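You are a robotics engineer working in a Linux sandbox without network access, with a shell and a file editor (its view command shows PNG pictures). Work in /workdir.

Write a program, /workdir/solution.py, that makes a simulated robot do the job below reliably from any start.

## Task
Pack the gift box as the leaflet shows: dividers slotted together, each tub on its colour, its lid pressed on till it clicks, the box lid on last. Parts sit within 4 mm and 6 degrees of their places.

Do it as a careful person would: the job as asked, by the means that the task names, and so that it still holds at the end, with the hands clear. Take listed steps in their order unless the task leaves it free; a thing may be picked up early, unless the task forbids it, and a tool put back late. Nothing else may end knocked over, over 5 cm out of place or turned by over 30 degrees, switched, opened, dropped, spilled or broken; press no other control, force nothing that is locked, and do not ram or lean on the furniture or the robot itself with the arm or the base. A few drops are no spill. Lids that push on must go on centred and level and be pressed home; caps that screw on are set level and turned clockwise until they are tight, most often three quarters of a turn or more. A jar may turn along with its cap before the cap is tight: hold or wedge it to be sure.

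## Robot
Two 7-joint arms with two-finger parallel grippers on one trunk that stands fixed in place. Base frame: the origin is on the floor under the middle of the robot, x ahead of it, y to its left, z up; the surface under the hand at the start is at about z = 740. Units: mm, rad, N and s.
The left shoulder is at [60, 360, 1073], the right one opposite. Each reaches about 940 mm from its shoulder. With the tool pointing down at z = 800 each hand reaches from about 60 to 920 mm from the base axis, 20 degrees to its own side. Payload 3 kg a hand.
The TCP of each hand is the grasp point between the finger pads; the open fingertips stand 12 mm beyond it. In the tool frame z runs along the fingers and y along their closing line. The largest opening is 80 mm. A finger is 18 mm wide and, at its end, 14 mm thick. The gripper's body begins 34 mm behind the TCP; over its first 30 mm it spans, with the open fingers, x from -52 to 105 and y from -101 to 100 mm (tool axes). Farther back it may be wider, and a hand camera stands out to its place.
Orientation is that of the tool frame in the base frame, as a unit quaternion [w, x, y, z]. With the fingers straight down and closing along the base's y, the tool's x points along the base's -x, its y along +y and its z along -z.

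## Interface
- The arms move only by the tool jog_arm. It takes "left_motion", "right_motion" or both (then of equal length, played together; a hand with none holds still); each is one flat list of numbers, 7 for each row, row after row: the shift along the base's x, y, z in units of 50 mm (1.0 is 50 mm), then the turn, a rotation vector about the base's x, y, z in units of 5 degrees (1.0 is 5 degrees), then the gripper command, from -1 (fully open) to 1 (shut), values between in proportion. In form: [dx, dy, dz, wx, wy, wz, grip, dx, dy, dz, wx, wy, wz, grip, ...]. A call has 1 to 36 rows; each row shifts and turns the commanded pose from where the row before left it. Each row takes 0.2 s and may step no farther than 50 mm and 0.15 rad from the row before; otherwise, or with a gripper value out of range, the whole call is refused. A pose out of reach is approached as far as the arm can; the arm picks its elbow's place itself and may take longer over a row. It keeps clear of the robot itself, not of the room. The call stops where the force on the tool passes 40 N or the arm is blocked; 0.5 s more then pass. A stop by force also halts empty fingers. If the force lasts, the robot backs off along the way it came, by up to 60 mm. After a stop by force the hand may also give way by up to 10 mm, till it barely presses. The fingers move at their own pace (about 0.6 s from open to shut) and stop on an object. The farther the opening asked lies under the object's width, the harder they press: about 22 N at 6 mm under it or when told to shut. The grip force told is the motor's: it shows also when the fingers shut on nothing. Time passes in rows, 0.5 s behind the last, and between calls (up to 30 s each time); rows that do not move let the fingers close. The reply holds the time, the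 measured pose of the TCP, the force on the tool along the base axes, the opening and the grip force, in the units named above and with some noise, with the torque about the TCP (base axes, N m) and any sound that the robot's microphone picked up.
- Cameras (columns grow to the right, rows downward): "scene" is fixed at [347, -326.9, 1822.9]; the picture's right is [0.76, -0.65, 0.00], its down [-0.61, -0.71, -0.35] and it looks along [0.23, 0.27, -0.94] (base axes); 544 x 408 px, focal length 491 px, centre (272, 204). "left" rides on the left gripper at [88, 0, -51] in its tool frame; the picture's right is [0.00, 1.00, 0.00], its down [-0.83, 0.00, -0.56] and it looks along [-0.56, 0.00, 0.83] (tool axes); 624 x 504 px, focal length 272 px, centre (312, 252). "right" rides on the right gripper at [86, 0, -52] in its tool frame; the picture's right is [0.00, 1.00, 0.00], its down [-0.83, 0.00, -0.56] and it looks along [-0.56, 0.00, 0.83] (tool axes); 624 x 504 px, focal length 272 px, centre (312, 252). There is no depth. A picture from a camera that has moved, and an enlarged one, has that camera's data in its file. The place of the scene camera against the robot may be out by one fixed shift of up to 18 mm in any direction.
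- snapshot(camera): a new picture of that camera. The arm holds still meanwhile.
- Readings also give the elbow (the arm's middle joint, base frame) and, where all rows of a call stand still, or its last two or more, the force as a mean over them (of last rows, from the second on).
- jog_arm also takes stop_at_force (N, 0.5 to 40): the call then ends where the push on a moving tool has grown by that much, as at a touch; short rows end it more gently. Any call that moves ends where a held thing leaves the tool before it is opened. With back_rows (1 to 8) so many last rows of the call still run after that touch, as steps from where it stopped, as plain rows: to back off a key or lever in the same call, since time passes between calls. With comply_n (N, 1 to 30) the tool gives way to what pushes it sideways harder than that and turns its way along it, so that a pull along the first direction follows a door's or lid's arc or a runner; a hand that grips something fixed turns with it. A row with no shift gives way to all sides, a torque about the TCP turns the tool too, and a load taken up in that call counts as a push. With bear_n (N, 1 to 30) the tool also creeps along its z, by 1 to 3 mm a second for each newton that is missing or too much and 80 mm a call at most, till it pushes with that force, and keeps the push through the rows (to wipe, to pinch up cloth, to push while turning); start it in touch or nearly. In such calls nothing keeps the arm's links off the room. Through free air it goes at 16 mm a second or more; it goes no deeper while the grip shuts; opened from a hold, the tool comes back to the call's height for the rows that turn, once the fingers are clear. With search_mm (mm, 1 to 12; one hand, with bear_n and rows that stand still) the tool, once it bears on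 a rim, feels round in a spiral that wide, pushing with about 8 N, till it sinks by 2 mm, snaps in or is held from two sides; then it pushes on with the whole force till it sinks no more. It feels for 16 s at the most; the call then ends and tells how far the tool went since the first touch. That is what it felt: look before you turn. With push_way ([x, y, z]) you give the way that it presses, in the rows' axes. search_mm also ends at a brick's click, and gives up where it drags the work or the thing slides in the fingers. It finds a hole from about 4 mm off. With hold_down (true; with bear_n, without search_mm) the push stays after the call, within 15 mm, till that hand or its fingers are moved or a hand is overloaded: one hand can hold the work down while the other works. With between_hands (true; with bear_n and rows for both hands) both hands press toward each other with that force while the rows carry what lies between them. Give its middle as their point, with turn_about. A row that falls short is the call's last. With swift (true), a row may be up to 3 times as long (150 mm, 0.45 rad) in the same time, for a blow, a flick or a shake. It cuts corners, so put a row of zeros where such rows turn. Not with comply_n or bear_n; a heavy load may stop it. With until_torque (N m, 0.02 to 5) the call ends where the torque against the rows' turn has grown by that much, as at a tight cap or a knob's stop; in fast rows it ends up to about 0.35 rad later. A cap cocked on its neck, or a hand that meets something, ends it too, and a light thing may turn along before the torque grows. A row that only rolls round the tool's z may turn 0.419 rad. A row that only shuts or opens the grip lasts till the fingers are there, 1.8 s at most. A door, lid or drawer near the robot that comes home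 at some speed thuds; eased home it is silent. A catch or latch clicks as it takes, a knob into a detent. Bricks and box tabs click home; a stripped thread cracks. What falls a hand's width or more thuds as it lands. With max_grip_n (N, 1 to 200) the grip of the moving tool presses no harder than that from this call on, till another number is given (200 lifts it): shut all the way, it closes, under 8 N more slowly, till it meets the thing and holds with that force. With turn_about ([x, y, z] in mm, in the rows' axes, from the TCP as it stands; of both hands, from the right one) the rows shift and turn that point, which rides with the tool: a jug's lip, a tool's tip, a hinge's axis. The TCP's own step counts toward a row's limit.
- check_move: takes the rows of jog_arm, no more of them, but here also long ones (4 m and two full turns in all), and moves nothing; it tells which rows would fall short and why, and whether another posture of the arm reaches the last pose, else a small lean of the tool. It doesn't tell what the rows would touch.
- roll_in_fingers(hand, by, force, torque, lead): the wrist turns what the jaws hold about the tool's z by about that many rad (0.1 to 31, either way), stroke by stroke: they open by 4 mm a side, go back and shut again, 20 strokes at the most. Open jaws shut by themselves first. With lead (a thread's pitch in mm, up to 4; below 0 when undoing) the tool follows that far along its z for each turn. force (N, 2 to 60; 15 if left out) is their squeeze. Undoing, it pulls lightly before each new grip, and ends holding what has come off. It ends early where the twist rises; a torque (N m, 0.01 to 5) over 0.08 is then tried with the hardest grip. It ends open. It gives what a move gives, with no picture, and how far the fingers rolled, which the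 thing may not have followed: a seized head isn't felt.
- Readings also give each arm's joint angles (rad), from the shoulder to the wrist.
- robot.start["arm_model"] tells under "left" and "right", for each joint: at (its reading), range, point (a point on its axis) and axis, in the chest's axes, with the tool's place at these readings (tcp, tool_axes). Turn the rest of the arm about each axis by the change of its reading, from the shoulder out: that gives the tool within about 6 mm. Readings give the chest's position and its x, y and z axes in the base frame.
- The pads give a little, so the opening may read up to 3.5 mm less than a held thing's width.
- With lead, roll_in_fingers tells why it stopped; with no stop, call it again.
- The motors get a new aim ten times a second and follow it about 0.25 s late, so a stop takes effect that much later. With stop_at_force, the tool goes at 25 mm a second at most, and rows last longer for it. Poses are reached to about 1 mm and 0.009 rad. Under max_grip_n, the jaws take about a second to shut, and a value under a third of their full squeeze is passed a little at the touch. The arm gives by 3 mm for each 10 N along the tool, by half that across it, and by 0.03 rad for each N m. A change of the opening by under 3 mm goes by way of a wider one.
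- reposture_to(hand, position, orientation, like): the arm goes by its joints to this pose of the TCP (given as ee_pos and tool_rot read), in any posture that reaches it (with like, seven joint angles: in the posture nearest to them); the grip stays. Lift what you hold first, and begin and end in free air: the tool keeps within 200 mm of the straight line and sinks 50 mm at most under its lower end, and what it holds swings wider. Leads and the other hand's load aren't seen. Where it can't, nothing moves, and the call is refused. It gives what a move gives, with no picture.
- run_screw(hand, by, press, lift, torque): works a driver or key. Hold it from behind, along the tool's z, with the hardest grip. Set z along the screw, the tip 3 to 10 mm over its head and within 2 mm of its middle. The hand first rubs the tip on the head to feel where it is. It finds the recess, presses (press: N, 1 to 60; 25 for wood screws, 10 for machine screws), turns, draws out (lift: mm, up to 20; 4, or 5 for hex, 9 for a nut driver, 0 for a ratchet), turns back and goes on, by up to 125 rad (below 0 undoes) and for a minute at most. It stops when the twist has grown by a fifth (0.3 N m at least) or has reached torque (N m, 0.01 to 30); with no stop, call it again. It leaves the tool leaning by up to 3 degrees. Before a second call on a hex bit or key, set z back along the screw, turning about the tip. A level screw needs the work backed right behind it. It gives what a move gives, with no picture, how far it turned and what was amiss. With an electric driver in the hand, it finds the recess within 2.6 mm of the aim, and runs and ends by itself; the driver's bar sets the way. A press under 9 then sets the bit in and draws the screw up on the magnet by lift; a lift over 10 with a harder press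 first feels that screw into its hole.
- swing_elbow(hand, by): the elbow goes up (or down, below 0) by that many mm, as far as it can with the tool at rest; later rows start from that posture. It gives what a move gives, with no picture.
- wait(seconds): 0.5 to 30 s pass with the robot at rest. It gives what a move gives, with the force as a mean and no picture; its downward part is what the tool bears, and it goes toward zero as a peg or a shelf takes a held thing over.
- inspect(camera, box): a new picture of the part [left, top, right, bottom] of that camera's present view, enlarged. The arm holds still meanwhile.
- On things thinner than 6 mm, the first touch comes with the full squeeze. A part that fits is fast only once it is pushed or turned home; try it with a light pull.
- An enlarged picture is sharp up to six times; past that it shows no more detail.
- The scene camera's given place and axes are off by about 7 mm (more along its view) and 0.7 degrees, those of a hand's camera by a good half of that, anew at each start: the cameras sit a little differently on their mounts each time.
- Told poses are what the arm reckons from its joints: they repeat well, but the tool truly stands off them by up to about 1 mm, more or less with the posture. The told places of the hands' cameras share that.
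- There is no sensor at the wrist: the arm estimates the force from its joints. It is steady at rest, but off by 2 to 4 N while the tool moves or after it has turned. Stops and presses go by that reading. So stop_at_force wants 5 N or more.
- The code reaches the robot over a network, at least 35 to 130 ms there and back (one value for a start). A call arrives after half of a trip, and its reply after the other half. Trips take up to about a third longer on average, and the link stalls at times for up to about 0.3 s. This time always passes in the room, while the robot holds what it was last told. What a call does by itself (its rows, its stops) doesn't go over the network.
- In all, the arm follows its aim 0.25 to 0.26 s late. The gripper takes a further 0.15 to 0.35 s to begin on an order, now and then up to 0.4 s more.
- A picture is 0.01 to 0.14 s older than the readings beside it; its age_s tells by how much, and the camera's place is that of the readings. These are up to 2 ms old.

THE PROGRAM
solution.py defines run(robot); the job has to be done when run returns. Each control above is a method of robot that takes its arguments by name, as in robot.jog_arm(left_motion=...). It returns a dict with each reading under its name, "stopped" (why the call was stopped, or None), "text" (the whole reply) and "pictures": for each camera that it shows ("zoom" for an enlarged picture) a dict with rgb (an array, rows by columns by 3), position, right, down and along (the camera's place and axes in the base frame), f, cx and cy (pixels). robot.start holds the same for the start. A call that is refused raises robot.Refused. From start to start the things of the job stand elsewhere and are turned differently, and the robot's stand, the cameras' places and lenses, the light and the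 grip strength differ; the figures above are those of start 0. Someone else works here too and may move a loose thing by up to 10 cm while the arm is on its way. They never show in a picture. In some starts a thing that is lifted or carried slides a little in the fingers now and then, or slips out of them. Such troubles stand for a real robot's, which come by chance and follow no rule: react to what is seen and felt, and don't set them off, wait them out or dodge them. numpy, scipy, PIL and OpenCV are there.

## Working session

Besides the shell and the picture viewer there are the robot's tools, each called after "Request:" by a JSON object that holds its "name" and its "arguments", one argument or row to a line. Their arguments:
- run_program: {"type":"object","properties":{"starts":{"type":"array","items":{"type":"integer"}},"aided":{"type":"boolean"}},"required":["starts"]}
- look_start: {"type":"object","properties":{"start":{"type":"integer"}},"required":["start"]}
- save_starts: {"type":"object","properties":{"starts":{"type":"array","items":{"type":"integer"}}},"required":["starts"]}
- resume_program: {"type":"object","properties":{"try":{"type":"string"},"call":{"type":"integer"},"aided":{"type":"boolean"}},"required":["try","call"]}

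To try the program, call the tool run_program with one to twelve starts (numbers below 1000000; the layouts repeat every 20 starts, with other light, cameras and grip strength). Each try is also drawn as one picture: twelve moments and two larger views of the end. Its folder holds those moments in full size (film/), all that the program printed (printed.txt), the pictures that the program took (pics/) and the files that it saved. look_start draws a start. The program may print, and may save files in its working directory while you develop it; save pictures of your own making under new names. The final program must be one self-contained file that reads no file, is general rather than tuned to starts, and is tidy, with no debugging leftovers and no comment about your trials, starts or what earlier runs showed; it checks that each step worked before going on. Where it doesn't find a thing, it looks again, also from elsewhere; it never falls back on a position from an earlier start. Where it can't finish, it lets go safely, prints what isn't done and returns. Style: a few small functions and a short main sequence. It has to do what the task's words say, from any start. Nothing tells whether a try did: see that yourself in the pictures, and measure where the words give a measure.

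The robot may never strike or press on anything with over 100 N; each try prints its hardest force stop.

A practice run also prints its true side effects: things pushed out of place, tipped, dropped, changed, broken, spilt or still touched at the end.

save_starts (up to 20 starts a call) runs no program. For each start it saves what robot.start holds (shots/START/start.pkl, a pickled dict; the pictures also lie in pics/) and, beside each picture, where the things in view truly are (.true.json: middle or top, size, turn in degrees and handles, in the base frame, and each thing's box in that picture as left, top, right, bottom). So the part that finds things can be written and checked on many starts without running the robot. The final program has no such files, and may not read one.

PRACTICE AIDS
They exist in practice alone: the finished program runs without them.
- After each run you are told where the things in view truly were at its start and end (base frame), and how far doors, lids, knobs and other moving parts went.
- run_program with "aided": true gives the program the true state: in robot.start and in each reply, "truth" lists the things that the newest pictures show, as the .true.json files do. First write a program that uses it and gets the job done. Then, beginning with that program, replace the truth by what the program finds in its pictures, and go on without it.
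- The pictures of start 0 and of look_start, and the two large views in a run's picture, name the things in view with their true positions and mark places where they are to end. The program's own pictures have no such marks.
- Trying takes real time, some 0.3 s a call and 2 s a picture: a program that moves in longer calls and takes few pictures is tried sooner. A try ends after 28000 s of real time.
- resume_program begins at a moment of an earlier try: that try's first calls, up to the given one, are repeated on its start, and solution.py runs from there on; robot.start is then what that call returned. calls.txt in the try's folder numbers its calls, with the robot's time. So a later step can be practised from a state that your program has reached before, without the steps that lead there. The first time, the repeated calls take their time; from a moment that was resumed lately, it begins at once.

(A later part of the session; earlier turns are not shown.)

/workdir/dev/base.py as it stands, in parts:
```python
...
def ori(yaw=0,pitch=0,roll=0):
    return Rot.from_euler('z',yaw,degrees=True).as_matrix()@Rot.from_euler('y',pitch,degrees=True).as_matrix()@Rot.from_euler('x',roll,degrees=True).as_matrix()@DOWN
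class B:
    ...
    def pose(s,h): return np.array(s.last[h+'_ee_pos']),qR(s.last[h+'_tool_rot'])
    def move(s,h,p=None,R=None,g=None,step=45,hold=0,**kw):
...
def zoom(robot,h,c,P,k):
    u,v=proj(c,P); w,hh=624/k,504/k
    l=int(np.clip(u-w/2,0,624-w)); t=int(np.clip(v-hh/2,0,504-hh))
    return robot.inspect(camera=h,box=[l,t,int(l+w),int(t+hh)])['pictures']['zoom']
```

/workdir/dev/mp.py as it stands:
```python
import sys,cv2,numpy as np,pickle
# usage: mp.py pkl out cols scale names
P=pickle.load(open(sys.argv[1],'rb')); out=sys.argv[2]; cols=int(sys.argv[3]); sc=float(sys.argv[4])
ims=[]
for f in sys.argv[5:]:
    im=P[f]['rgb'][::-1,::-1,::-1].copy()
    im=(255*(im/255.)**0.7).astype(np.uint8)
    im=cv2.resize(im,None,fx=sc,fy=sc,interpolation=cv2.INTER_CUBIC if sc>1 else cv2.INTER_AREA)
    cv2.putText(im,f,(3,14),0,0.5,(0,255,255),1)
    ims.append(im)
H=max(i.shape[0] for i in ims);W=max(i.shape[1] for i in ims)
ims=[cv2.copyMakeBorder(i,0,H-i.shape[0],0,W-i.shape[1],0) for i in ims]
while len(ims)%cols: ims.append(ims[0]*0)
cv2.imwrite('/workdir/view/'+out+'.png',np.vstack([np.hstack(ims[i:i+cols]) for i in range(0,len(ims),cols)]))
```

View /workdir/view/a.png

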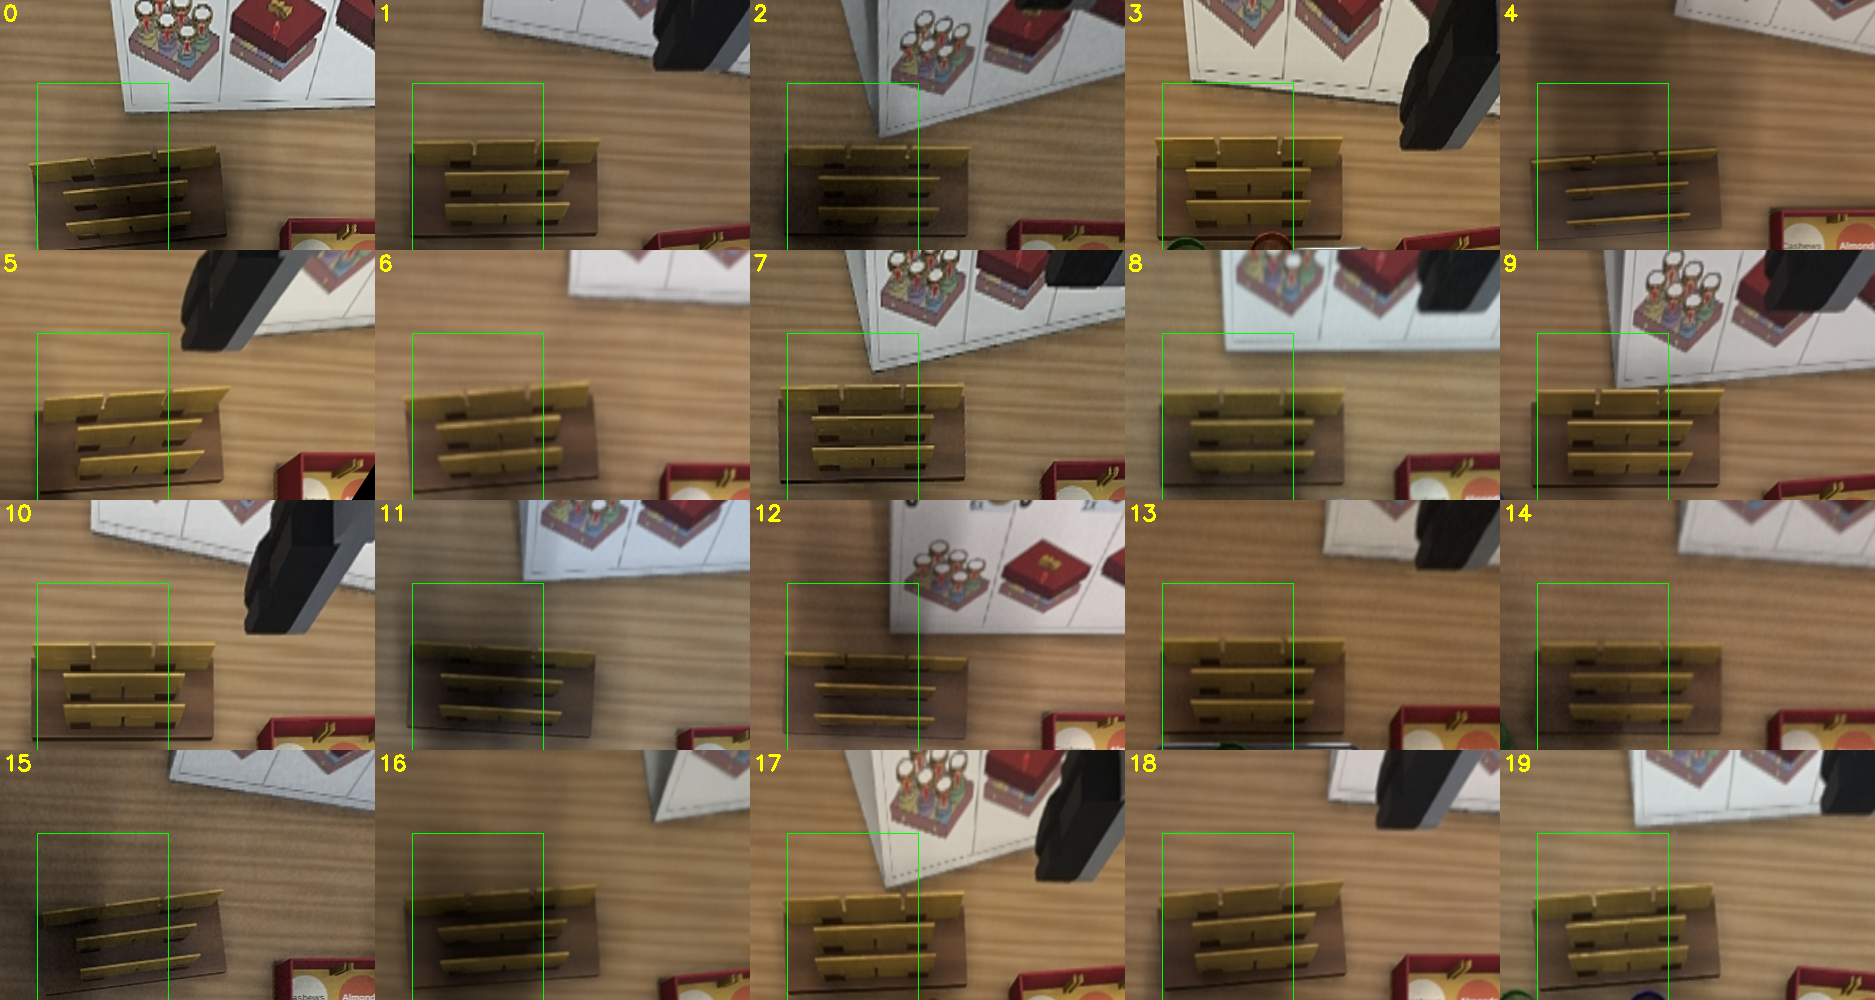

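```bash
cd /workdir; cat dev/base.py > solution.py; cat >> solution.py <<'E'
def run(robot):
    b=B(robot); P={}
    def snap(h,name):
        r=robot.snapshot(camera=h); c=r['pictures'][h]; c['read']={k:v for k,v in b.last.items() if k not in('pictures','text')}; c['truth']=r.get('truth'); P[name]=c; return c
    def zm(h,c,pt,k,name):
        z=zoom(robot,h,c,pt,k); z['read']=c['read']; P[name]=z
    def go(h,p,R=None,**k):
        b.move(h,p,R,**k)
    def fine(h,p,R):
        b.move(h,p,R,hold=1); b.move(h,p,R,hold=1)
    def grip(h,w):
        b.g[h]=1-w/40
        b.last=robot.jog_arm(**{h+'_motion':[0]*6+[b.g[h]]}); print('grip',b.last[h+'_gripper_width'],b.last[h+'_gripper_force'],b.last['t'],b.last[h+'_contact_force'])
    def down(h,z,**k):
        p,R=b.pose(h); p[2]=z; r=b.move(h,p,R,**k); print('   ',[l for l in r['text'].split('\n') if not l.startswith(('left','right','chest','t:'))])
    box=np.array([578.,-20,0])
    go('right',[420,-250,950])
    go('left',[400,60,950],ori(-90,-50)); snap('left','hand_side')
    go('right',[420,-250,950],ori(90)); snap('left','hand_front')
    go('left',[500,200,900],ori(-90))
    go('right',[420,-250,950],ori(0))
    u=np.array([-np.sin(np.radians(6)),np.cos(np.radians(6)),0])
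    for name,c,off,yaw,tgt in (('long',[714,265,0],69,-90,box+[0,69,0]),('s1',[680,262,0],35,0,box+[-35,-34.3,0]),('s2',[646,259,0],35,0,box+[-35,34.3,0])):
        p=np.array(c)+u*off
        go('left',p+[0,0,850],ori(-84),g=0.5)
        fine('left',p+[0,0,800],ori(-84)); snap('left',name+'_hover')
        down('left',768,stop_at_force=8); grip('left',0)
        down('left',850,step=20); snap('left',name+'_held')
        go('left',tgt+[0,0,850],ori(yaw))
        fine('left',tgt+[0,0,815],ori(yaw)); snap('left',name+'_over')
        if name=='long': go('right',box+[-140,-60,860],ori(0,-20))
        else: go('right',box+[0,-220,860],ori(90,-20))
        c=snap('right',name+'_obs')
        down('left',755,stop_at_force=8,step=5)
        snap('right',name+'_in')
        grip('left',14)
        down('left',860)
        go('right',box+[-100,-250,900],ori(0))
    go('left',box+[0,0,900],ori(0,15)); snap('left','divs')
    pickle.dump(P,open('mech.pkl','wb'))
E
```

```text
(no output)
```

Request:
{"name": "run_program", "arguments": {
  "starts": [0],
  "aided": true
}}

```text
start 0: the program ran to its end; ended at 95 s after 66 calls; force stops 0; side effects: none; picture: runs/006_start0/film.png
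truly, at the start (base frame, mm): gift box middle [578.0, -20.0, 755.0], turned -90.0 degrees; long divider middle [714.0, 265.0, 761.0], turned -84.0 degrees; short divider middle [680.0, 262.0, 761.0], turned -84.0 degrees; short divider middle [646.0, 259.0, 761.0], turned -84.0 degrees; cashew tub middle [466.0, 260.0, 765.0], turned -85.0 degrees; almond tub middle [437.0, -82.0, 761.0], turned 24.0 degrees; pistachio tub middle [539.0, 343.0, 765.0], turned -45.0 degrees; raisin tub middle [541.0, 172.0, 765.0], turned -76.0 degrees; date tub middle [454.0, 338.0, 765.0], turned -99.0 degrees; walnut tub middle [433.0, 25.0, 761.0], turned 58.0 degrees; gift box lid middle [728.0, -320.0, 767.0], turned -100.0 degrees; tub lid middle [553.0, -203.0, 750.0], turned 68.0 degrees; tub lid middle [557.0, -289.0, 750.0], turned 95.0 degrees; tub lid middle [563.0, -365.0, 750.0], turned 95.0 degrees; tub lid middle [477.0, -295.0, 750.0], turned 95.0 degrees; tub lid middle [483.0, -371.0, 750.0], turned 95.0 degrees
truly, at the end (base frame, mm): gift box middle [577.0, -20.0, 755.0], turned -90.0 degrees; long divider middle [577.0, -20.0, 757.0], turned -90.0 degrees; short divider middle [578.0, -55.0, 757.0], turned 0.0 degrees; short divider middle [576.0, 14.0, 757.0], turned 0.0 degrees; cashew tub middle [466.0, 260.0, 765.0], turned -85.0 degrees; almond tub middle [437.0, -82.0, 761.0], turned 24.0 degrees; pistachio tub middle [539.0, 343.0, 765.0], turned -45.0 degrees; raisin tub middle [541.0, 172.0, 765.0], turned -76.0 degrees; walnut tub middle [433.0, 25.0, 761.0], turned 58.0 degrees; gift box lid middle [728.0, -320.0, 767.0], turned -100.0 degrees; tub lid middle [553.0, -203.0, 750.0], turned 68.0 degrees; tub lid middle [557.0, -289.0, 750.0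], turned 95.0 degrees; tub lid middle [563.0, -365.0, 750.0], turned 95.0 degrees; tub lid middle [456.0, -209.0, 750.0], turned -99.0 degrees; tub lid middle [477.0, -295.0, 750.0], turned 95.0 degrees; tub lid middle [483.0, -371.0, 750.0], turned 95.0 degrees
> [543.  -54.3 815. ] got [543.2, -54.9, 814.9] F [-1.1, -2.2, 1.8] w 2.0 None t 53.6 []
right -> [ 578. -240.  860.] got [577.7, -240.3, 858.8] F [-1.6, -3.5, -2.9] w 79.9 None t 56.9 []
left -> [543.6 -55.  755. ] got [543.4, -55.4, 768.4] F [1.2, 0.6, -0.5] w 2.0 stopped in row 12 (left hand): the force on the tool changed by as much as was asked; the commanded pose now lies on the row's line, as far along as the tool got t 60.0 []
    ["stopped in row 12 (left hand): the force on the tool changed by as much as was asked; the commanded pose now lies on the row's line, as far along as the tool got"]
grip 13.9 0.2 61.5 [1.1, -0.1, 0.0]
left -> [543.4 -55.4 860. ] got [543.0, -54.2, 859.7] F [0.8, 1.2, -1.2] w 13.9 None t 62.7 []
    []
right -> [ 478. -270.  900.] got [477.9, -270.5, 900.4] F [1.3, -2.1, 0.0] w 79.9 None t 65.8 []
left -> [642.3 293.8 850. ] got [642.4, 293.3, 850.5] F [1.0, 1.1, -1.8] w 20.1 None t 68.7 []
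left -> [642.3 293.8 800. ] got [642.3, 294.6, 799.6] F [-0.8, 0.2, -0.2] w 20.1 None t 70.0 []
left -> [642.3 293.8 800. ] got [642.9, 293.7, 799.6] F [-1.8, 1.2, -1.8] w 20.1 None t 71.0 []
left -> [642.9 293.7 768. ] got [642.5, 293.1, 768.5] F [1.1, -0.3, 0.3] w 20.1 None t 73.2 []
    []
grip 9.5 22.5 74.4 [1.4, -0.7, 0.5]
left -> [642.5 293.3 850. ] got [642.5, 293.5, 850.0] F [1.6, -0.5, -0.1] w 2.0 None t 76.1 []
    []
left -> [543.   14.3 850. ] got [543.6, 14.9, 850.0] F [2.2, -0.2, 1.1] w 2.0 None t 79.2 []
left -> [543.   14.3 815. ] got [542.6, 14.2, 814.9] F [1.8, -0.8, 1.1] w 2.0 None t 80.2 []
left -> [543.   14.3 815. ] got [543.3, 13.6, 814.9] F [2.9, -1.6, 1.2] w 2.0 None t 81.3 []
right -> [ 578. -240.  860.] got [578.0, -240.2, 860.1] F [-0.9, -3.6, -1.7] w 79.9 None t 84.5 []
left -> [543.4  13.6 755. ] got [544.0, 13.5, 767.4] F [-0.8, -0.6, 0.5] w 2.0 stopped in row 12 (left hand): the force on the tool changed by as much as was asked; the commanded pose now lies on the row's line, as far along as the tool got t 87.6 []
    ["stopped in row 12 (left hand): the force on the tool changed by as much as was asked; the commanded pose now lies on the row's line, as far along as the tool got"]
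grip 13.9 0.1 89.5 [0.8, -1.2, 0.1]
left -> [543.6  13.8 860. ] got [542.2, 13.9, 859.1] F [-0.3, -1.9, -0.4] w 13.9 None t 90.8 []
    []
right -> [ 478. -270.  900.] got [478.0, -270.4, 900.3] F [-0.4, -1.8, 1.1] w 79.9 None t 93.9 []
left -> [578. -20. 900.] got [578.1, -20.3, 899.7] F [-0.6, -0.9, 1.0] w 13.9 None t 95.0 []
```

```bash
cd /workdir; cat runs/006_start0/printed.txt | cut -c1-300; python3 dev/mp.py runs/006_start0/mech.pkl a 3 1 hand_side hand_front long_hover long_over long_obs s1_obs s1_in s2_over divs
```

```text
right -> [ 420. -250.  950.] got [420.1, -249.9, 949.6] F [0.7, -1.9, -1.0] w 79.9 None t 2.4 []
left -> [400.  60. 950.] got [400.6, 60.4, 949.5] F [-0.8, 2.5, -0.1] w 79.9 None t 5.8 []
right -> [ 420. -250.  950.] got [419.3, -250.6, 949.4] F [-1.0, -2.5, -1.1] w 79.9 None t 9.8 []
left -> [500. 200. 900.] got [499.7, 200.7, 899.5] F [-2.1, 0.8, -0.6] w 79.9 None t 12.1 []
right -> [ 420. -250.  950.] got [419.7, -250.5, 949.7] F [-1.6, -0.2, -0.6] w 79.9 None t 15.2 []
left -> [706.8 333.6 850. ] got [707.0, 333.6, 850.0] F [-1.3, 1.3, 0.5] w 19.7 None t 17.0 []
left -> [706.8 333.6 800. ] got [706.9, 333.4, 800.3] F [-1.8, 0.7, -0.2] w 19.7 None t 18.3 []
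left -> [706.8 333.6 800. ] got [707.0, 333.3, 800.2] F [-1.9, 0.8, 0.4] w 19.7 None t 19.4 []
left -> [707.  333.3 768. ] got [706.7, 333.8, 767.6] F [-0.8, 0.3, 0.5] w 19.7 None t 21.6 []
    []
grip 9.5 21.7 22.9 [0.3, -0.9, 0.1]
left -> [706.4 333.4 850. ] got [706.5, 333.5, 849.8] F [0.1, 0.1, -0.7] w 2.0 None t 24.5 []
    []
left -> [578.  49. 850.] got [577.5, 49.3, 850.3] F [0.8, 1.2, -0.3] w 2.0 None t 26.8 []
left -> [578.  49. 815.] got [578.3, 49.3, 814.4] F [-0.9, -0.1, -0.8] w 2.0 None t 27.8 []
left -> [578.  49. 815.] got [577.6, 48.4, 814.7] F [-0.9, 2.9, -0.9] w 2.0 None t 28.9 []
right -> [438. -80. 860.] got [438.1, -80.2, 859.9] F [-1.1, 1.1, 1.3] w 79.9 None t 30.7 []
left -> [577.7  48.4 755. ] got [578.2, 48.5, 767.5] F [1.2, -0.1, 1.6] w 2.0 stopped in row 12 (left hand): the force on the tool changed by as much as was asked; the commanded pose now lies on the row's line, as far along as the tool got t 34.5 []
    ["stopped in row 12 (left hand): the force on the tool changed by as much as was asked; the commanded pose now lies on the row's line, as far along as the tool got"]
grip 13.9 0.0 36.1 [1.7, 0.6, 0.2]
left -> [578.3  48.7 860. ] got [577.5, 48.5, 859.6] F [0.1, -0.6, -1.6] w 13.9 None t 37.3 []
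    []
right -> [ 478. -270.  900.] got [477.6, -270.8, 900.5] F [-0.6, -1.2, 1.1] w 79.9 None t 39.1 []
left -> [676.3 296.8 850. ] got [676.1, 296.8, 849.8] F [0.6, -1.5, -0.5] w 20.1 None t 41.0 []
left -> [676.3 296.8 800. ] got [676.1, 297.0, 800.4] F [1.1, -0.2, -0.3] w 20.1 None t 42.2 []
left -> [676.3 296.8 800. ] got [676.4, 297.1, 800.4] F [3.0, 0.7, -0.8] w 20.1 None t 43.3 []
left -> [676.4 297.1 768. ] got [676.9, 296.9, 767.1] F [-2.2, -0.2, 0.6] w 20.1 None t 45.4 []
    []
grip 9.5 22.1 46.8 [-2.6, -0.2, -0.4]
left -> [676.9 296.9 850. ] got [676.4, 296.8, 850.8] F [-1.0, -0.7, -0.4] w 2.0 None t 48.5 []
    []
left -> [543.  -54.3 850. ] got [543.9, -53.7, 849.5] F [-0.3, -0.6, 1.8] w 2.0 None t 51.5 []
left -> [543.  -54.3 815. ] got [542.2, -54.2, 815.0] F [-1.9, -2.1, 0.9] w 2.0 None t 52.5 []
left -> [543.  -54.3 815. ] got [543.2, -54.9, 814.9] F [-1.1, -2.2, 1.8] w 2.0 None t 53.6 []
right -> [ 578. -240.  860.] got [577.7, -240.3, 858.8] F [-1.6, -3.5, -2.9] w 79.9 None t 56.9 []
left -> [543.6 -55.  755. ] got [543.4, -55.4, 768.4] F [1.2, 0.6, -0.5] w 2.0 stopped in row 12 (left hand): the force on the tool changed by as much as was asked; the commanded pose now lies on the row's line, as far along as the tool got t 60.0 []
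    ["stopped in row 12 (left hand): the force on the tool changed by as much as was asked; the commanded pose now lies on the row's line, as far along as the tool got"]
grip 13.9 0.2 61.5 [1.1, -0.1, 0.0]
left -> [543.4 -55.4 860. ] got [543.0, -54.2, 859.7] F [0.8, 1.2, -1.2] w 13.9 None t 62.7 []
    []
right -> [ 478. -270.  900.] got [477.9, -270.5, 900.4] F [1.3, -2.1, 0.0] w 79.9 None t 65.8 []
left -> [642.3 293.8 850. ] got [642.4, 293.3, 850.5] F [1.0, 1.1, -1.8] w 20.1 None t 68.7 []
left -> [642.3 293.8 800. ] got [642.3, 294.6, 799.6] F [-0.8, 0.2, -0.2] w 20.1 None t 70.0 []
left -> [642.3 293.8 800. ] got [642.9, 293.7, 799.6] F [-1.8, 1.2, -1.8] w 20.1 None t 71.0 []
left -> [642.9 293.7 768. ] got [642.5, 293.1, 768.5] F [1.1, -0.3, 0.3] w 20.1 None t 73.2 []
    []
grip 9.5 22.5 74.4 [1.4, -0.7, 0.5]
left -> [642.5 293.3 850. ] got [642.5, 293.5, 850.0] F [1.6, -0.5, -0.1] w 2.0 None t 76.1 []
    []
left -> [543.   14.3 850. ] got [543.6, 14.9, 850.0] F [2.2, -0.2, 1.1] w 2.0 None t 79.2 []
left -> [543.   14.3 815. ] got [542.6, 14.2, 814.9] F [1.8, -0.8, 1.1] w 2.0 None t 80.2 []
left -> [543.   14.3 815. ] got [543.3, 13.6, 814.9] F [2.9, -1.6, 1.2] w 2.0 None t 81.3 []
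right -> [ 578. -240.  860.] got [578.0, -240.2, 860.1] F [-0.9, -3.6, -1.7] w 79.9 None t 84.5 []
left -> [543.4  13.6 755. ] got [544.0, 13.5, 767.4] F [-0.8, -0.6, 0.5] w 2.0 stopped in row 12 (left hand): the force on the tool changed by as much as was asked; the commanded pose now lies on the row's line, as far along as the tool got t 87.6 []
    ["stopped in row 12 (left hand): the force on the tool changed by as much as was asked; the commanded pose now lies on the row's line, as far along as the tool got"]
grip 13.9 0.1 89.5 [0.8, -1.2, 0.1]
left -> [543.6  13.8 860. ] got [542.2, 13.9, 859.1] F [-0.3, -1.9, -0.4] w 13.9 None t 90.8 []
    []
right -> [ 478. -270.  900.] got [478.0, -270.4, 900.3] F [-0.4, -1.8, 1.1] w 79.9 None t 93.9 []
left -> [578. -20. 900.] got [578.1, -20.3, 899.7] F [-0.6, -0.9, 1.0] w 13.9 None t 95.0 []
```

View /workdir/view/a.png

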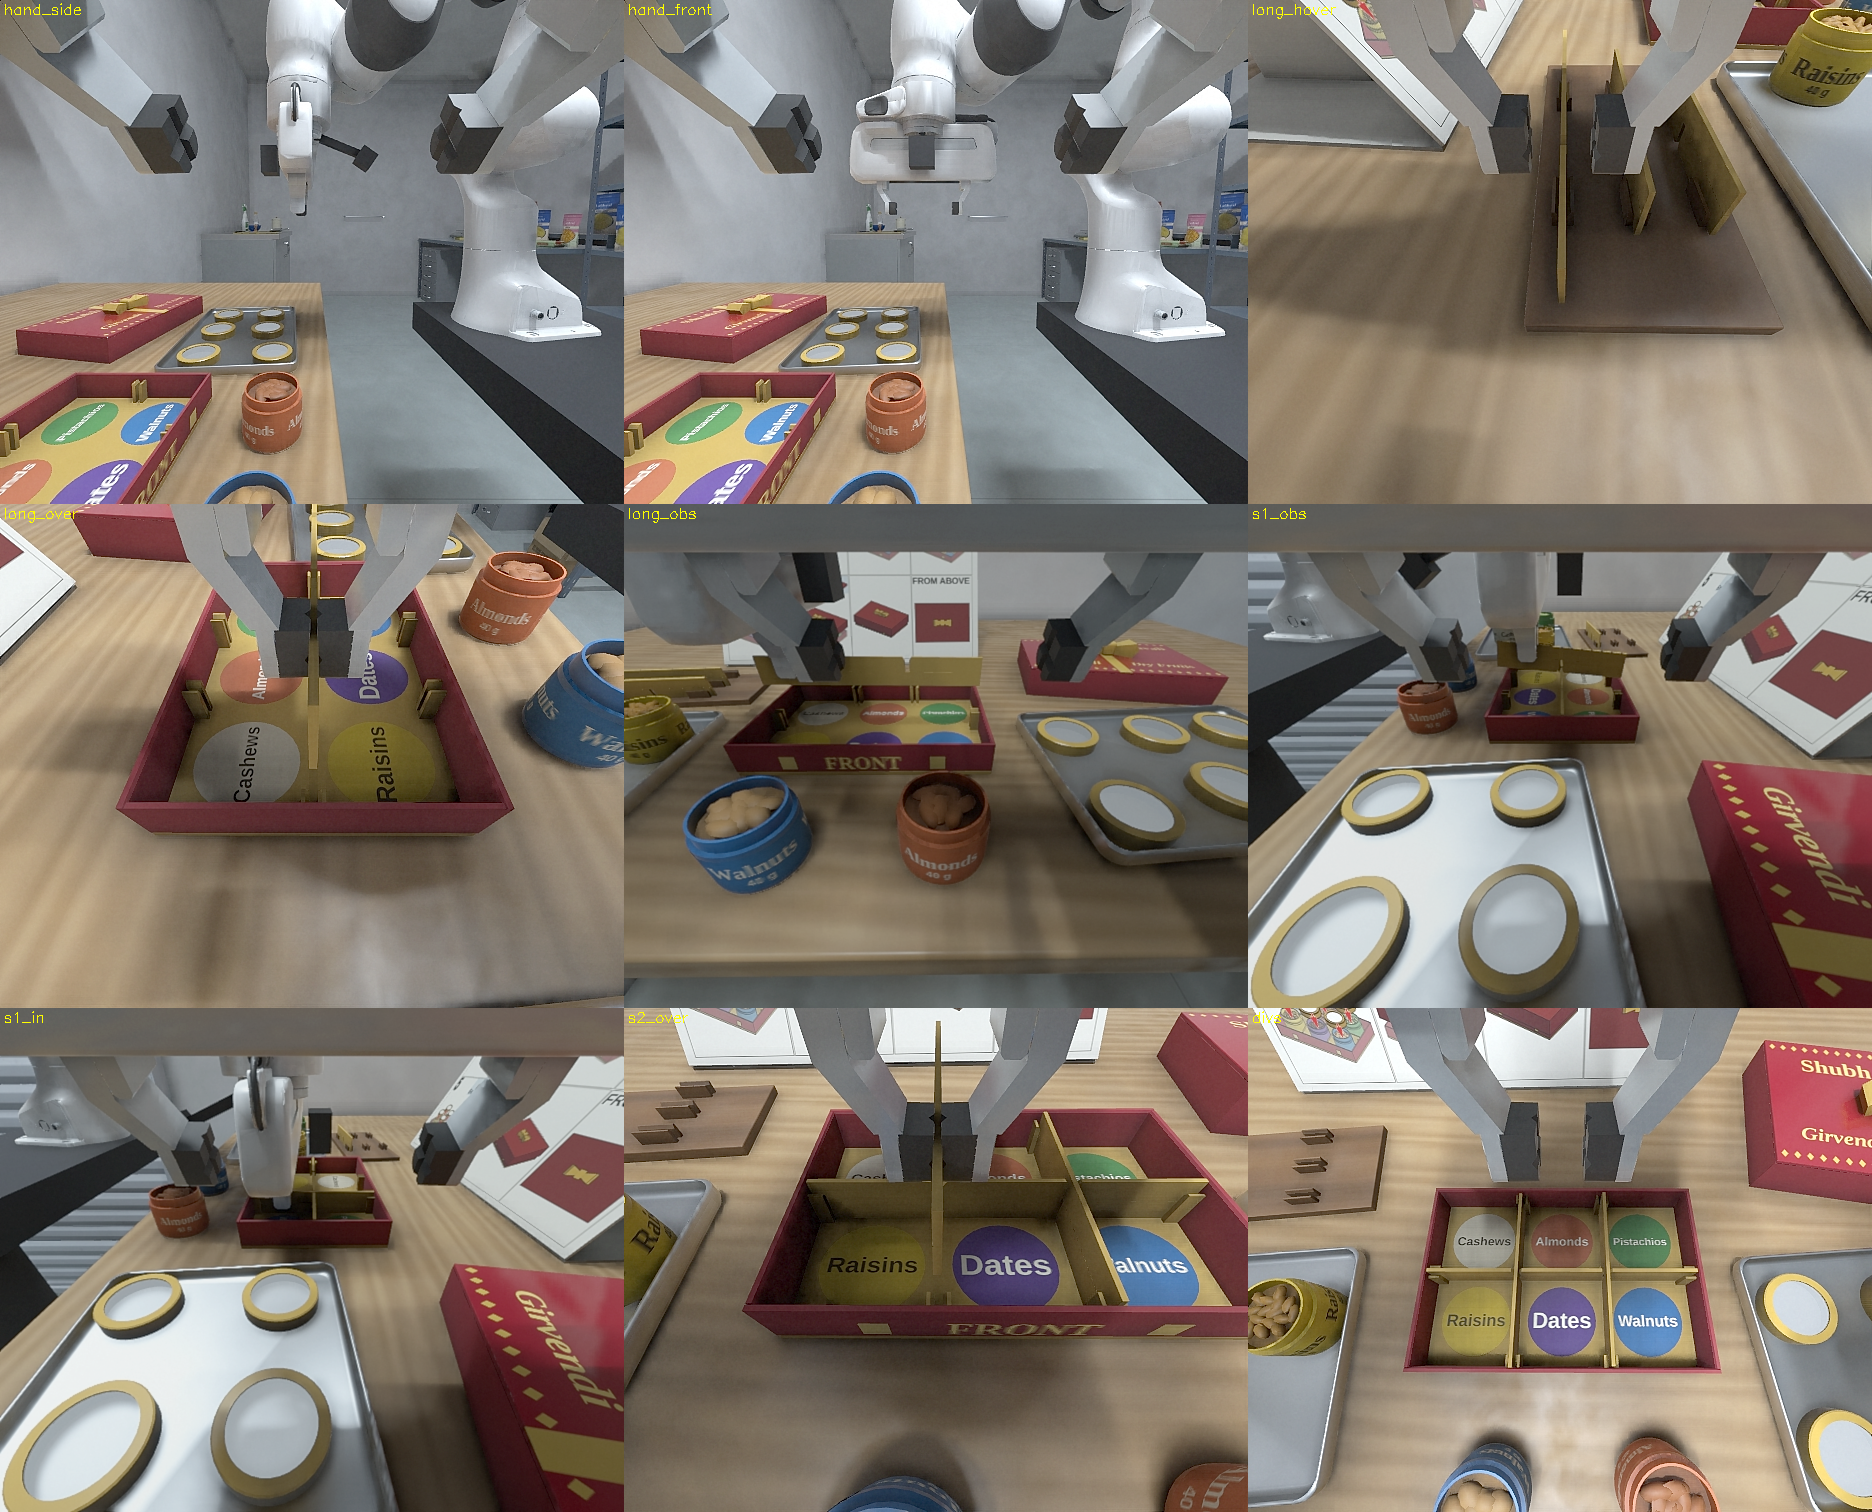

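```bash
cd /workdir; python3 - <<'E'
import pickle
P=pickle.load(open('runs/006_start0/mech.pkl','rb'))
for k,c in P.items():
    if k[0] in 'lsd':
        print(k,c['read']['left_ee_pos'],[(t['name'][:5],t['centre'],t['yaw'],t['tilt'],t['foot_top_z']) for t in c['truth'] if 'divider' in t['name'] and t['centre'][1]<200 or ('divider' in t['name'] and t['centre'][2]>770)])
E
tail -3 runs/006_start0/calls.txt
cat dev/base.py > solution.py; cat >> solution.py <<'E'
def run(robot):
    b=B(robot); P={}
    def snap(h,name):
        r=robot.snapshot(camera=h); c=r['pictures'][h]; c['read']={k:v for k,v in b.last.items() if k not in('pictures','text')}; c['truth']=r.get('truth'); P[name]=c; return c
    def go(h,p,R=None,**k):
        b.move(h,p,R,**k)
    def fine(h,p,R):
        b.move(h,p,R,hold=1); b.move(h,p,R,hold=1)
    def say(r): 
        x=[l for l in r['text'].split('\n') if not l.startswith(('left','right','chest','t:','stopped in'))]
        if x: print('   ',x)
    def grip(h,w):
        b.g[h]=1-w/40
        for i in range(2):
            b.last=robot.jog_arm(**{h+'_motion':[0]*6+[b.g[h]]}); print('grip',b.last[h+'_gripper_width'],b.last[h+'_gripper_force'],b.last['t'],b.last[h+'_contact_force']); say(b.last)
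    def down(h,z,**k):
        p,R=b.pose(h); p[2]=z; r=b.move(h,p,R,**k); say(r)
    def tr(c,name,near):
        t=min([t for t in c['truth'] if name in t['name']],key=lambda t:np.linalg.norm(np.array(t['centre'][:2])-near[:2])); print('   TRUE',t['name'],t['centre'],t['tilt'],t['foot_top_z']); return np.array(t['centre'])*[1,1,0]
    b.last=robot.wait(seconds=0.5)
    box=np.array([577.3,-20,0])
    tubs=[('pist',(539,343),(34.3,-68.5)),('walnut',(433,25),(-34.3,-68.5)),('almond',(437,-82),(34.3,0)),('date',(454,338),(-34.3,0)),('cashew',(466,260),(34.3,68.5)),('raisin',(541,172),(-34.3,68.5))]
    for n,p,c in tubs:
        p=np.array([*p,0.]); t=box+[*c,0]
        go('left',p+[0,0,860],ori(-45 if n!='date' else 0),g=-1); snap('left',n+'_hover')
        down('left',781+(4 if p[1]>100 else 0),stop_at_force=8); grip('left',0)
        down('left',850); tr(snap('left',n+'_held'),n,p)
        go('left',t+[0,0,850],ori(-45)); fine('left',t+[0,0,835],ori(-45));tr(snap('left',n+'_over'),n,t)
        down('left',778,stop_at_force=6,step=10)
        grip('left',62); down('left',860); tr(snap('left',n+'_done'),n,t)
    go('left',[450,250,900],ori(0))
    lids=[(553,-203),(557,-289),(563,-365),(456,-209),(477,-295),(483,-371)]
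    for i,(p,(n,_,c)) in enumerate(zip(lids,tubs)):
        p=np.array([*p,0.]); t=box+[*c,0]
        go('right',p+[0,0,820],ori(0),g=-.75); snap('right',f'l{i}_hover')
        down('right',758,stop_at_force=8); grip('right',0)
        down('right',830); tr(snap('right',f'l{i}_held'),'tub lid',p)
        go('right',t+[0,0,850],ori(45)); t=tr(snap('right',f'l{i}_high'),n,t); fine('right',t+[0,0,815],ori(45)); tr(snap('right',f'l{i}_over'),'tub lid',t)
        if i<2:
            down('right',780,stop_at_force=6,step=5); tr(snap('right',f'l{i}_on'),'tub lid',t)
            down('right',780,stop_at_force=30,step=2)
        elif i<4:
            down('right',780,stop_at_force=6,step=5); tr(snap('right',f'l{i}_on'),'tub lid',t)
            grip('right',64); down('right',815); tr(snap('right',f'l{i}_rel'),'tub lid',t); grip('right',30)
            down('right',790,stop_at_force=35,step=2)
        else:
            down('right',780,stop_at_force=6,step=5); tr(snap('right',f'l{i}_on'),'tub lid',t)
            b.last=robot.jog_arm(right_motion=([0]*6+[1])*5,bear_n=25); print(b.last['right_ee_pos'],b.last['right_contact_force']); say(b.last)
        grip('right',64); down('right',850); tr(snap('right',f'l{i}_done'),'tub lid',t)
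    pickle.dump(P,open('mech.pkl','wb'))
E
```

```text
long_hover [707.0, 333.3, 800.2] []
long_held [706.5, 333.5, 849.8] [('long ', [714.0, 266.0, 839.0], -84.0, 1, [825.0, 853.0])]
long_over [577.6, 48.4, 814.7] [('long ', [578.0, -19.0, 803.0], -90.0, 1, [789.0, 817.0])]
long_obs [577.7, 48.4, 814.8] [('long ', [578.0, -19.0, 804.0], -90.0, 1, [790.0, 818.0])]
long_in [578.2, 48.5, 767.5] [('long ', [578.0, -19.0, 757.0], -90.0, 0, [744.0, 770.0])]
s1_hover [676.4, 297.1, 800.4] [('long ', [578.0, -19.0, 757.0], -90.0, 0, [744.0, 770.0])]
s1_held [676.4, 296.8, 850.8] [('long ', [578.0, -19.0, 757.0], -90.0, 0, [744.0, 770.0]), ('short', [680.0, 263.0, 836.0], -84.0, 6, [816.0, 855.0])]
s1_over [543.2, -54.9, 814.9] [('long ', [578.0, -19.0, 757.0], -90.0, 0, [744.0, 770.0]), ('short', [577.0, -55.0, 800.0], 0.0, 6, [781.0, 819.0])]
s1_obs [543.6, -55.0, 814.8] [('long ', [578.0, -19.0, 757.0], -90.0, 0, [744.0, 770.0]), ('short', [577.0, -55.0, 800.0], 0.0, 6, [781.0, 820.0])]
s1_in [543.4, -55.4, 768.4] [('long ', [578.0, -21.0, 757.0], -90.0, 0, [744.0, 770.0]), ('short', [578.0, -55.0, 757.0], 0.0, 0, [744.0, 770.0])]
s2_hover [642.9, 293.7, 799.6] [('long ', [578.0, -21.0, 757.0], -90.0, 0, [744.0, 770.0]), ('short', [579.0, -55.0, 757.0], 0.0, 0, [744.0, 770.0])]
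s2_held [642.5, 293.5, 850.0] [('long ', [578.0, -21.0, 757.0], -90.0, 0, [744.0, 770.0]), ('short', [579.0, -55.0, 757.0], 0.0, 0, [744.0, 770.0]), ('short', [646.0, 261.0, 839.0], -84.0, 1, [825.0, 853.0])]
s2_over [543.3, 13.6, 814.9] [('long ', [578.0, -21.0, 757.0], -90.0, 0, [744.0, 770.0]), ('short', [579.0, -55.0, 757.0], 0.0, 0, [744.0, 770.0]), ('short', [576.0, 13.0, 804.0], 0.0, 1, [790.0, 818.0])]
s2_obs [543.4, 13.6, 815.0] [('long ', [578.0, -21.0, 757.0], -90.0, 0, [744.0, 770.0]), ('short', [579.0, -55.0, 757.0], 0.0, 0, [744.0, 770.0]), ('short', [576.0, 14.0, 804.0], 0.0, 1, [790.0, 818.0])]
s2_in [544.0, 13.5, 767.4] [('long ', [577.0, -20.0, 757.0], -90.0, 0, [744.0, 770.0]), ('short', [578.0, -55.0, 757.0], 0.0, 0, [744.0, 770.0]), ('short', [577.0, 13.0, 757.0], 0.0, 0, [744.0, 770.0])]
divs [578.1, -20.3, 899.7] [('long ', [577.0, -20.0, 757.0], -90.0, 0, [744.0, 770.0]), ('short', [578.0, -55.0, 757.0], 0.0, 0, [744.0, 770.0]), ('short', [576.0, 14.0, 757.0], 0.0, 0, [744.0, 770.0])]
64 93.9 s jog_arm
65 95.0 s jog_arm
66 95.2 s snapshot
```

Request:
{"name": "resume_program", "arguments": {
  "try": "006_start0",
  "call": 66,
  "aided": true
}}

```text
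start 0: the program ran to its end; ended at 381 s after 224 calls; force stops 9, the hardest at 56 N; side effects: none; picture: runs/007_start0/film.png
truly, at the start (base frame, mm): gift box middle [578.0, -20.0, 755.0], turned -90.0 degrees; long divider middle [714.0, 265.0, 761.0], turned -84.0 degrees; short divider middle [680.0, 262.0, 761.0], turned -84.0 degrees; short divider middle [646.0, 259.0, 761.0], turned -84.0 degrees; cashew tub middle [466.0, 260.0, 765.0], turned -85.0 degrees; almond tub middle [437.0, -82.0, 761.0], turned 24.0 degrees; pistachio tub middle [539.0, 343.0, 765.0], turned -45.0 degrees; raisin tub middle [541.0, 172.0, 765.0], turned -76.0 degrees; date tub middle [454.0, 338.0, 765.0], turned -99.0 degrees; walnut tub middle [433.0, 25.0, 761.0], turned 58.0 degrees; gift box lid middle [728.0, -320.0, 767.0], turned -100.0 degrees; tub lid middle [553.0, -203.0, 750.0], turned 68.0 degrees; tub lid middle [557.0, -289.0, 750.0], turned 95.0 degrees; tub lid middle [563.0, -365.0, 750.0], turned 95.0 degrees; tub lid middle [477.0, -295.0, 750.0], turned 95.0 degrees; tub lid middle [483.0, -371.0, 750.0], turned 95.0 degrees
truly, at the end (base frame, mm): gift box middle [541.0, 332.0, 783.0], turned -104.0 degrees; long divider middle [542.0, 331.0, 785.0], turned -104.0 degrees; short divider middle [534.0, 299.0, 787.0], turned -16.0 degrees; short divider middle [551.0, 364.0, 781.0], turned -16.0 degrees; cashew tub middle [458.0, 282.0, 765.0], turned -88.0 degrees; almond tub middle [582.0, 318.0, 781.0], turned 6.0 degrees; pistachio tub middle [565.0, 250.0, 788.0], turned -159.0 degrees; raisin tub middle [552.0, 188.0, 765.0], turned -73.0 degrees; date tub middle [454.0, 338.0, 765.0], turned -97.0 degrees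; walnut tub middle [503.0, 272.0, 805.0], turned 50.0 degrees; gift box lid middle [728.0, -320.0, 767.0], turned -100.0 degrees; tub lid middle [523.0, 87.0, 746.0], turned -138.0 degrees; tub lid middle [517.0, 108.0, 754.0], turned 153.0 degrees; tub lid middle [633.0, 150.0, 751.0], turned 8.0 degrees; tub lid middle [499.0, 146.0, 758.0], turned -55.0 degrees; tub lid middle [456.0, 209.0, 750.0], turned 6.0 degrees
the hardest at 56 N']
grip 63.2 0.0 359.8 [0.1, -1.5, 2.5]
    ['stops so far: 8, the hardest at 56 N']
grip 63.2 0.1 360.7 [0.1, -1.4, 2.6]
    ['stops so far: 8, the hardest at 56 N']
right -> [531.2 174.9 850. ] got [529.2, 173.6, 830.5] F [2.8, -1.3, -7.2] w 63.6 None t 361.7 []
    ['stops so far: 8, the hardest at 56 N']
   TRUE tub lid [456.0, 210.0, 753.0] 174 [743.0, 762.0]
right -> [ 483. -371.  820.] got [528.1, 166.1, 831.7] F [1.6, 1.0, -2.5] w 63.2 stopped in row 2 (right hand): the force on the tool passed its limit at 40 N (the readings are from after the stop); the commanded pose is now the measured one t 362.9 []
right -> [528.1 166.1 758. ] got [526.7, 166.3, 792.6] F [0.1, -0.3, 1.1] w 70.4 stopped in row 2 (right hand): the force on the tool changed by as much as was asked; the commanded pose now lies on the row's line, as far along as the tool got t 365.6 []
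    ['stops so far: 9, the hardest at 56 N']
grip 0.0 15.3 367.2 [0.3, -0.4, 1.8]
    ['stops so far: 9, the hardest at 56 N']
grip 0.0 15.6 368.1 [0.6, -0.3, 2.0]
    ['stops so far: 9, the hardest at 56 N']
right -> [527.8 166.5 830. ] got [527.7, 165.5, 829.7] F [1.7, -1.4, -0.3] w 0.0 None t 369.0 []
    ['stops so far: 9, the hardest at 56 N']
   TRUE tub lid [523.0, 87.0, 746.0] 180 [740.0, 751.0]
right -> [543.   48.5 850. ] got [542.8, 50.0, 850.0] F [0.3, -0.3, 1.6] w 0.0 None t 370.4 []
   TRUE raisin tub [552.0, 188.0, 765.0] 0 [744.0, 786.0]
right -> [552. 188. 815.] got [552.2, 187.5, 815.3] F [1.0, -1.9, 0.4] w 0.0 None t 372.3 []
right -> [552. 188. 815.] got [552.7, 187.8, 815.2] F [-0.7, 0.6, 1.4] w 0.0 None t 373.4 []
   TRUE tub lid [499.0, 146.0, 758.0] 19 [741.0, 775.0]
right -> [552.7 187.8 780. ] got [552.6, 188.6, 797.9] F [1.1, -1.9, 0.9] w 0.0 stopped in row 6 (right hand): the force on the tool changed by as much as was asked; the commanded pose now lies on the row's line, as far along as the tool got t 375.4 []
    ['stops so far: 9, the hardest at 56 N']
   TRUE tub lid [499.0, 146.0, 758.0] 19 [741.0, 775.0]
[552.7, 188.6, 797.8] [-1.5, -7.8, 24.5]
    ['stops so far: 9, the hardest at 56 N']
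grip 63.6 0.1 379.2 [1.3, -1.6, -0.8]
    ['stops so far: 9, the hardest at 56 N']
grip 63.6 0.1 380.0 [1.1, -1.7, -0.9]
    ['stops so far: 9, the hardest at 56 N']
right -> [552.6 188.2 850. ] got [552.5, 188.1, 837.6] F [2.0, -2.4, -1.4] w 63.9 None t 381.1 []
    ['stops so far: 9, the hardest at 56 N']
   TRUE tub lid [499.0, 146.0, 758.0] 19 [741.0, 775.0]
```

```bash
cd /workdir; head -60 runs/007_start0/printed.txt | cut -c1-200; python3 dev/mp.py runs/007_start0/mech.pkl a 3 0.8 pist_hover pist_held pist_over pist_done walnut_done almond_done
```

```text
left -> [539. 343. 860.] got [538.1, 342.8, 860.6] F [-0.5, -1.1, 0.0] w 79.6 None t 98.8 []
left -> [538.1 342.8 785. ] got [538.6, 343.1, 785.3] F [-1.2, 0.9, -0.2] w 79.6 None t 102.7 []
grip 50.7 22.0 104.5 [-0.6, 0.6, -1.3]
grip 50.7 21.9 105.4 [-0.7, 0.6, -1.2]
left -> [538.5 343.2 850. ] got [538.4, 342.7, 849.1] F [-1.0, 0.9, -1.6] w 50.7 None t 106.4 []
   TRUE pistachio tub [539.0, 342.0, 830.0] 0 [809.0, 851.0]
left -> [611.6 -88.5 850. ] got [611.9, -87.5, 850.8] F [-1.7, 2.2, -1.2] w 50.7 None t 110.1 []
left -> [611.6 -88.5 835. ] got [611.3, -89.9, 834.8] F [-0.7, 0.2, -0.7] w 50.7 None t 111.9 []
left -> [611.6 -88.5 835. ] got [611.3, -88.2, 835.6] F [-0.7, 0.8, -1.4] w 50.7 None t 113.0 []
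   TRUE pistachio tub [612.0, -89.0, 813.0] 0 [792.0, 835.0]
left -> [611.3 -88.2 778. ] got [611.7, -88.2, 787.0] F [-0.7, -0.3, 1.3] w 50.7 stopped in row 6 (left hand): the force on the tool changed by as much as was asked; the commanded pose now lies on the
grip 61.5 0.0 117.8 [-0.5, -0.1, 0.1]
grip 61.5 0.0 118.7 [-0.7, -0.3, -0.1]
left -> [611.8 -88.3 860. ] got [611.4, -88.1, 859.2] F [-0.2, -0.6, 0.2] w 61.5 None t 119.8 []
   TRUE pistachio tub [612.0, -88.0, 765.0] 0 [744.0, 786.0]
left -> [433.  25. 860.] got [432.8, 25.7, 860.9] F [1.3, -0.3, -0.3] w 79.6 None t 121.7 []
left -> [432.8  25.7 781. ] got [433.7, 25.2, 781.3] F [-1.7, -0.8, 2.7] w 79.6 None t 125.6 []
grip 50.7 21.8 127.4 [-1.7, -0.6, 2.1]
grip 50.7 22.1 128.2 [-1.8, -0.6, 2.2]
left -> [433.7  25.3 850. ] got [433.1, 25.2, 850.0] F [-1.9, -0.5, -0.2] w 50.7 None t 129.3 []
   TRUE walnut tub [433.0, 25.0, 830.0] 0 [809.0, 851.0]
left -> [543.  -88.5 850. ] got [543.5, -88.6, 849.6] F [-2.0, 0.6, 0.2] w 50.7 None t 131.1 []
left -> [543.  -88.5 835. ] got [542.4, -88.5, 835.0] F [-1.2, -2.0, -0.7] w 50.7 None t 132.2 []
left -> [543.  -88.5 835. ] got [543.6, -88.3, 834.6] F [-1.5, 0.0, 0.5] w 50.7 None t 133.2 []
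   TRUE walnut tub [544.0, -88.0, 814.0] 0 [793.0, 836.0]
left -> [543.6 -88.3 778. ] got [543.3, -88.3, 785.3] F [-0.1, 0.4, 0.7] w 50.7 stopped in row 6 (left hand): the force on the tool changed by as much as was asked; the commanded pose now lies on the 
grip 61.5 0.0 137.7 [-0.2, 0.3, 0.3]
grip 61.5 0.1 138.6 [0.0, 0.4, 0.5]
left -> [543.3 -88.3 860. ] got [543.3, -88.0, 860.0] F [-0.2, -1.0, -2.1] w 61.5 None t 139.6 []
   TRUE walnut tub [543.0, -88.0, 765.0] 0 [744.0, 786.0]
left -> [437. -82. 860.] got [437.5, -81.8, 860.3] F [-0.5, 0.1, -0.8] w 79.6 None t 141.1 []
left -> [437.5 -81.8 781. ] got [436.7, -82.4, 780.7] F [1.4, -1.5, -1.1] w 79.6 None t 145.1 []
grip 50.7 22.3 147.2 [1.2, -1.7, 0.0]
grip 50.7 21.4 148.0 [1.0, -1.6, 0.3]
left -> [436.8 -82.2 850. ] got [436.9, -82.4, 850.1] F [-0.2, -0.4, -1.6] w 50.7 None t 149.2 []
   TRUE almond tub [437.0, -82.0, 831.0] 0 [810.0, 852.0]
left -> [611.6 -20.  850. ] got [611.1, -20.3, 850.2] F [0.9, -0.1, -0.1] w 50.7 None t 151.0 []
left -> [611.6 -20.  835. ] got [611.3, -19.5, 835.1] F [1.6, 1.2, -0.6] w 50.7 None t 152.1 []
left -> [611.6 -20.  835. ] got [611.8, -20.1, 834.8] F [0.7, -0.2, -1.8] w 50.7 None t 153.1 []
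   TRUE almond tub [612.0, -20.0, 815.0] 0 [794.0, 836.0]
left -> [611.8 -20.1 778. ] got [612.6, -20.1, 784.7] F [0.2, -0.4, 0.8] w 50.7 stopped in row 6 (left hand): the force on the tool changed by as much as was asked; the commanded pose now lies on the 
grip 61.5 0.0 157.7 [0.6, -0.5, 0.6]
grip 61.5 0.0 158.5 [0.4, -1.0, 0.6]
left -> [612.6 -20.  860. ] got [612.5, -20.0, 859.5] F [0.3, -1.7, 0.5] w 61.5 None t 159.6 []
   TRUE almond tub [612.0, -20.0, 765.0] 0 [744.0, 786.0]
left -> [454. 338. 860.] got [453.2, 338.6, 860.9] F [0.1, -2.2, 2.6] w 79.6 None t 162.2 []
left -> [453.2 338.6 785. ] got [454.2, 338.3, 790.1] F [0.0, 0.4, -0.2] w 79.6 stopped in row 2 (left hand): the force on the tool changed by as much as was asked; the commanded pose now lies on the 
grip 45.9 22.2 168.0 [-0.7, 1.2, 3.0]
grip 45.9 21.9 168.9 [-0.6, 1.0, 2.9]
left -> [453.7 338.3 850. ] got [453.5, 338.4, 849.3] F [0.5, -0.6, -0.4] w 0.0 stopped in row 2 (left hand): the held thing left the tool; the commanded pose is now the measured one t 170.9 []
   TRUE date tub [454.0, 338.0, 765.0] 0 [744.0, 786.0]
left -> [543. -20. 850.] got [542.0, -20.0, 849.6] F [-0.3, 0.0, 0.6] w 0.0 None t 173.7 []
left -> [543. -20. 835.] got [543.8, -19.4, 836.3] F [-0.5, 0.8, -1.3] w 0.0 None t 174.7 []
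left -> [543. -20. 835.] got [543.0, -20.5, 834.7] F [-0.6, 2.0, 0.2] w 0.0 None t 175.8 []
   TRUE date tub [454.0, 338.0, 765.0] 0 [744.0, 786.0]
left -> [543.  -20.5 778. ] got [542.5, -20.6, 777.8] F [0.3, -0.6, 0.5] w 0.0 None t 178.9 []
grip 52.0 0.1 184.6 [0.7, 0.2, -0.6]
grip 52.4 0.0 185.4 [0.8, 0.2, -0.7]
left -> [542.2 -20.6 860. ] got [542.6, -18.9, 857.3] F [1.5, -1.3, -3.3] w 52.4 None t 186.5 []
   TRUE date tub [454.0, 338.0, 765.0] 0 [744.0, 786.0]
```

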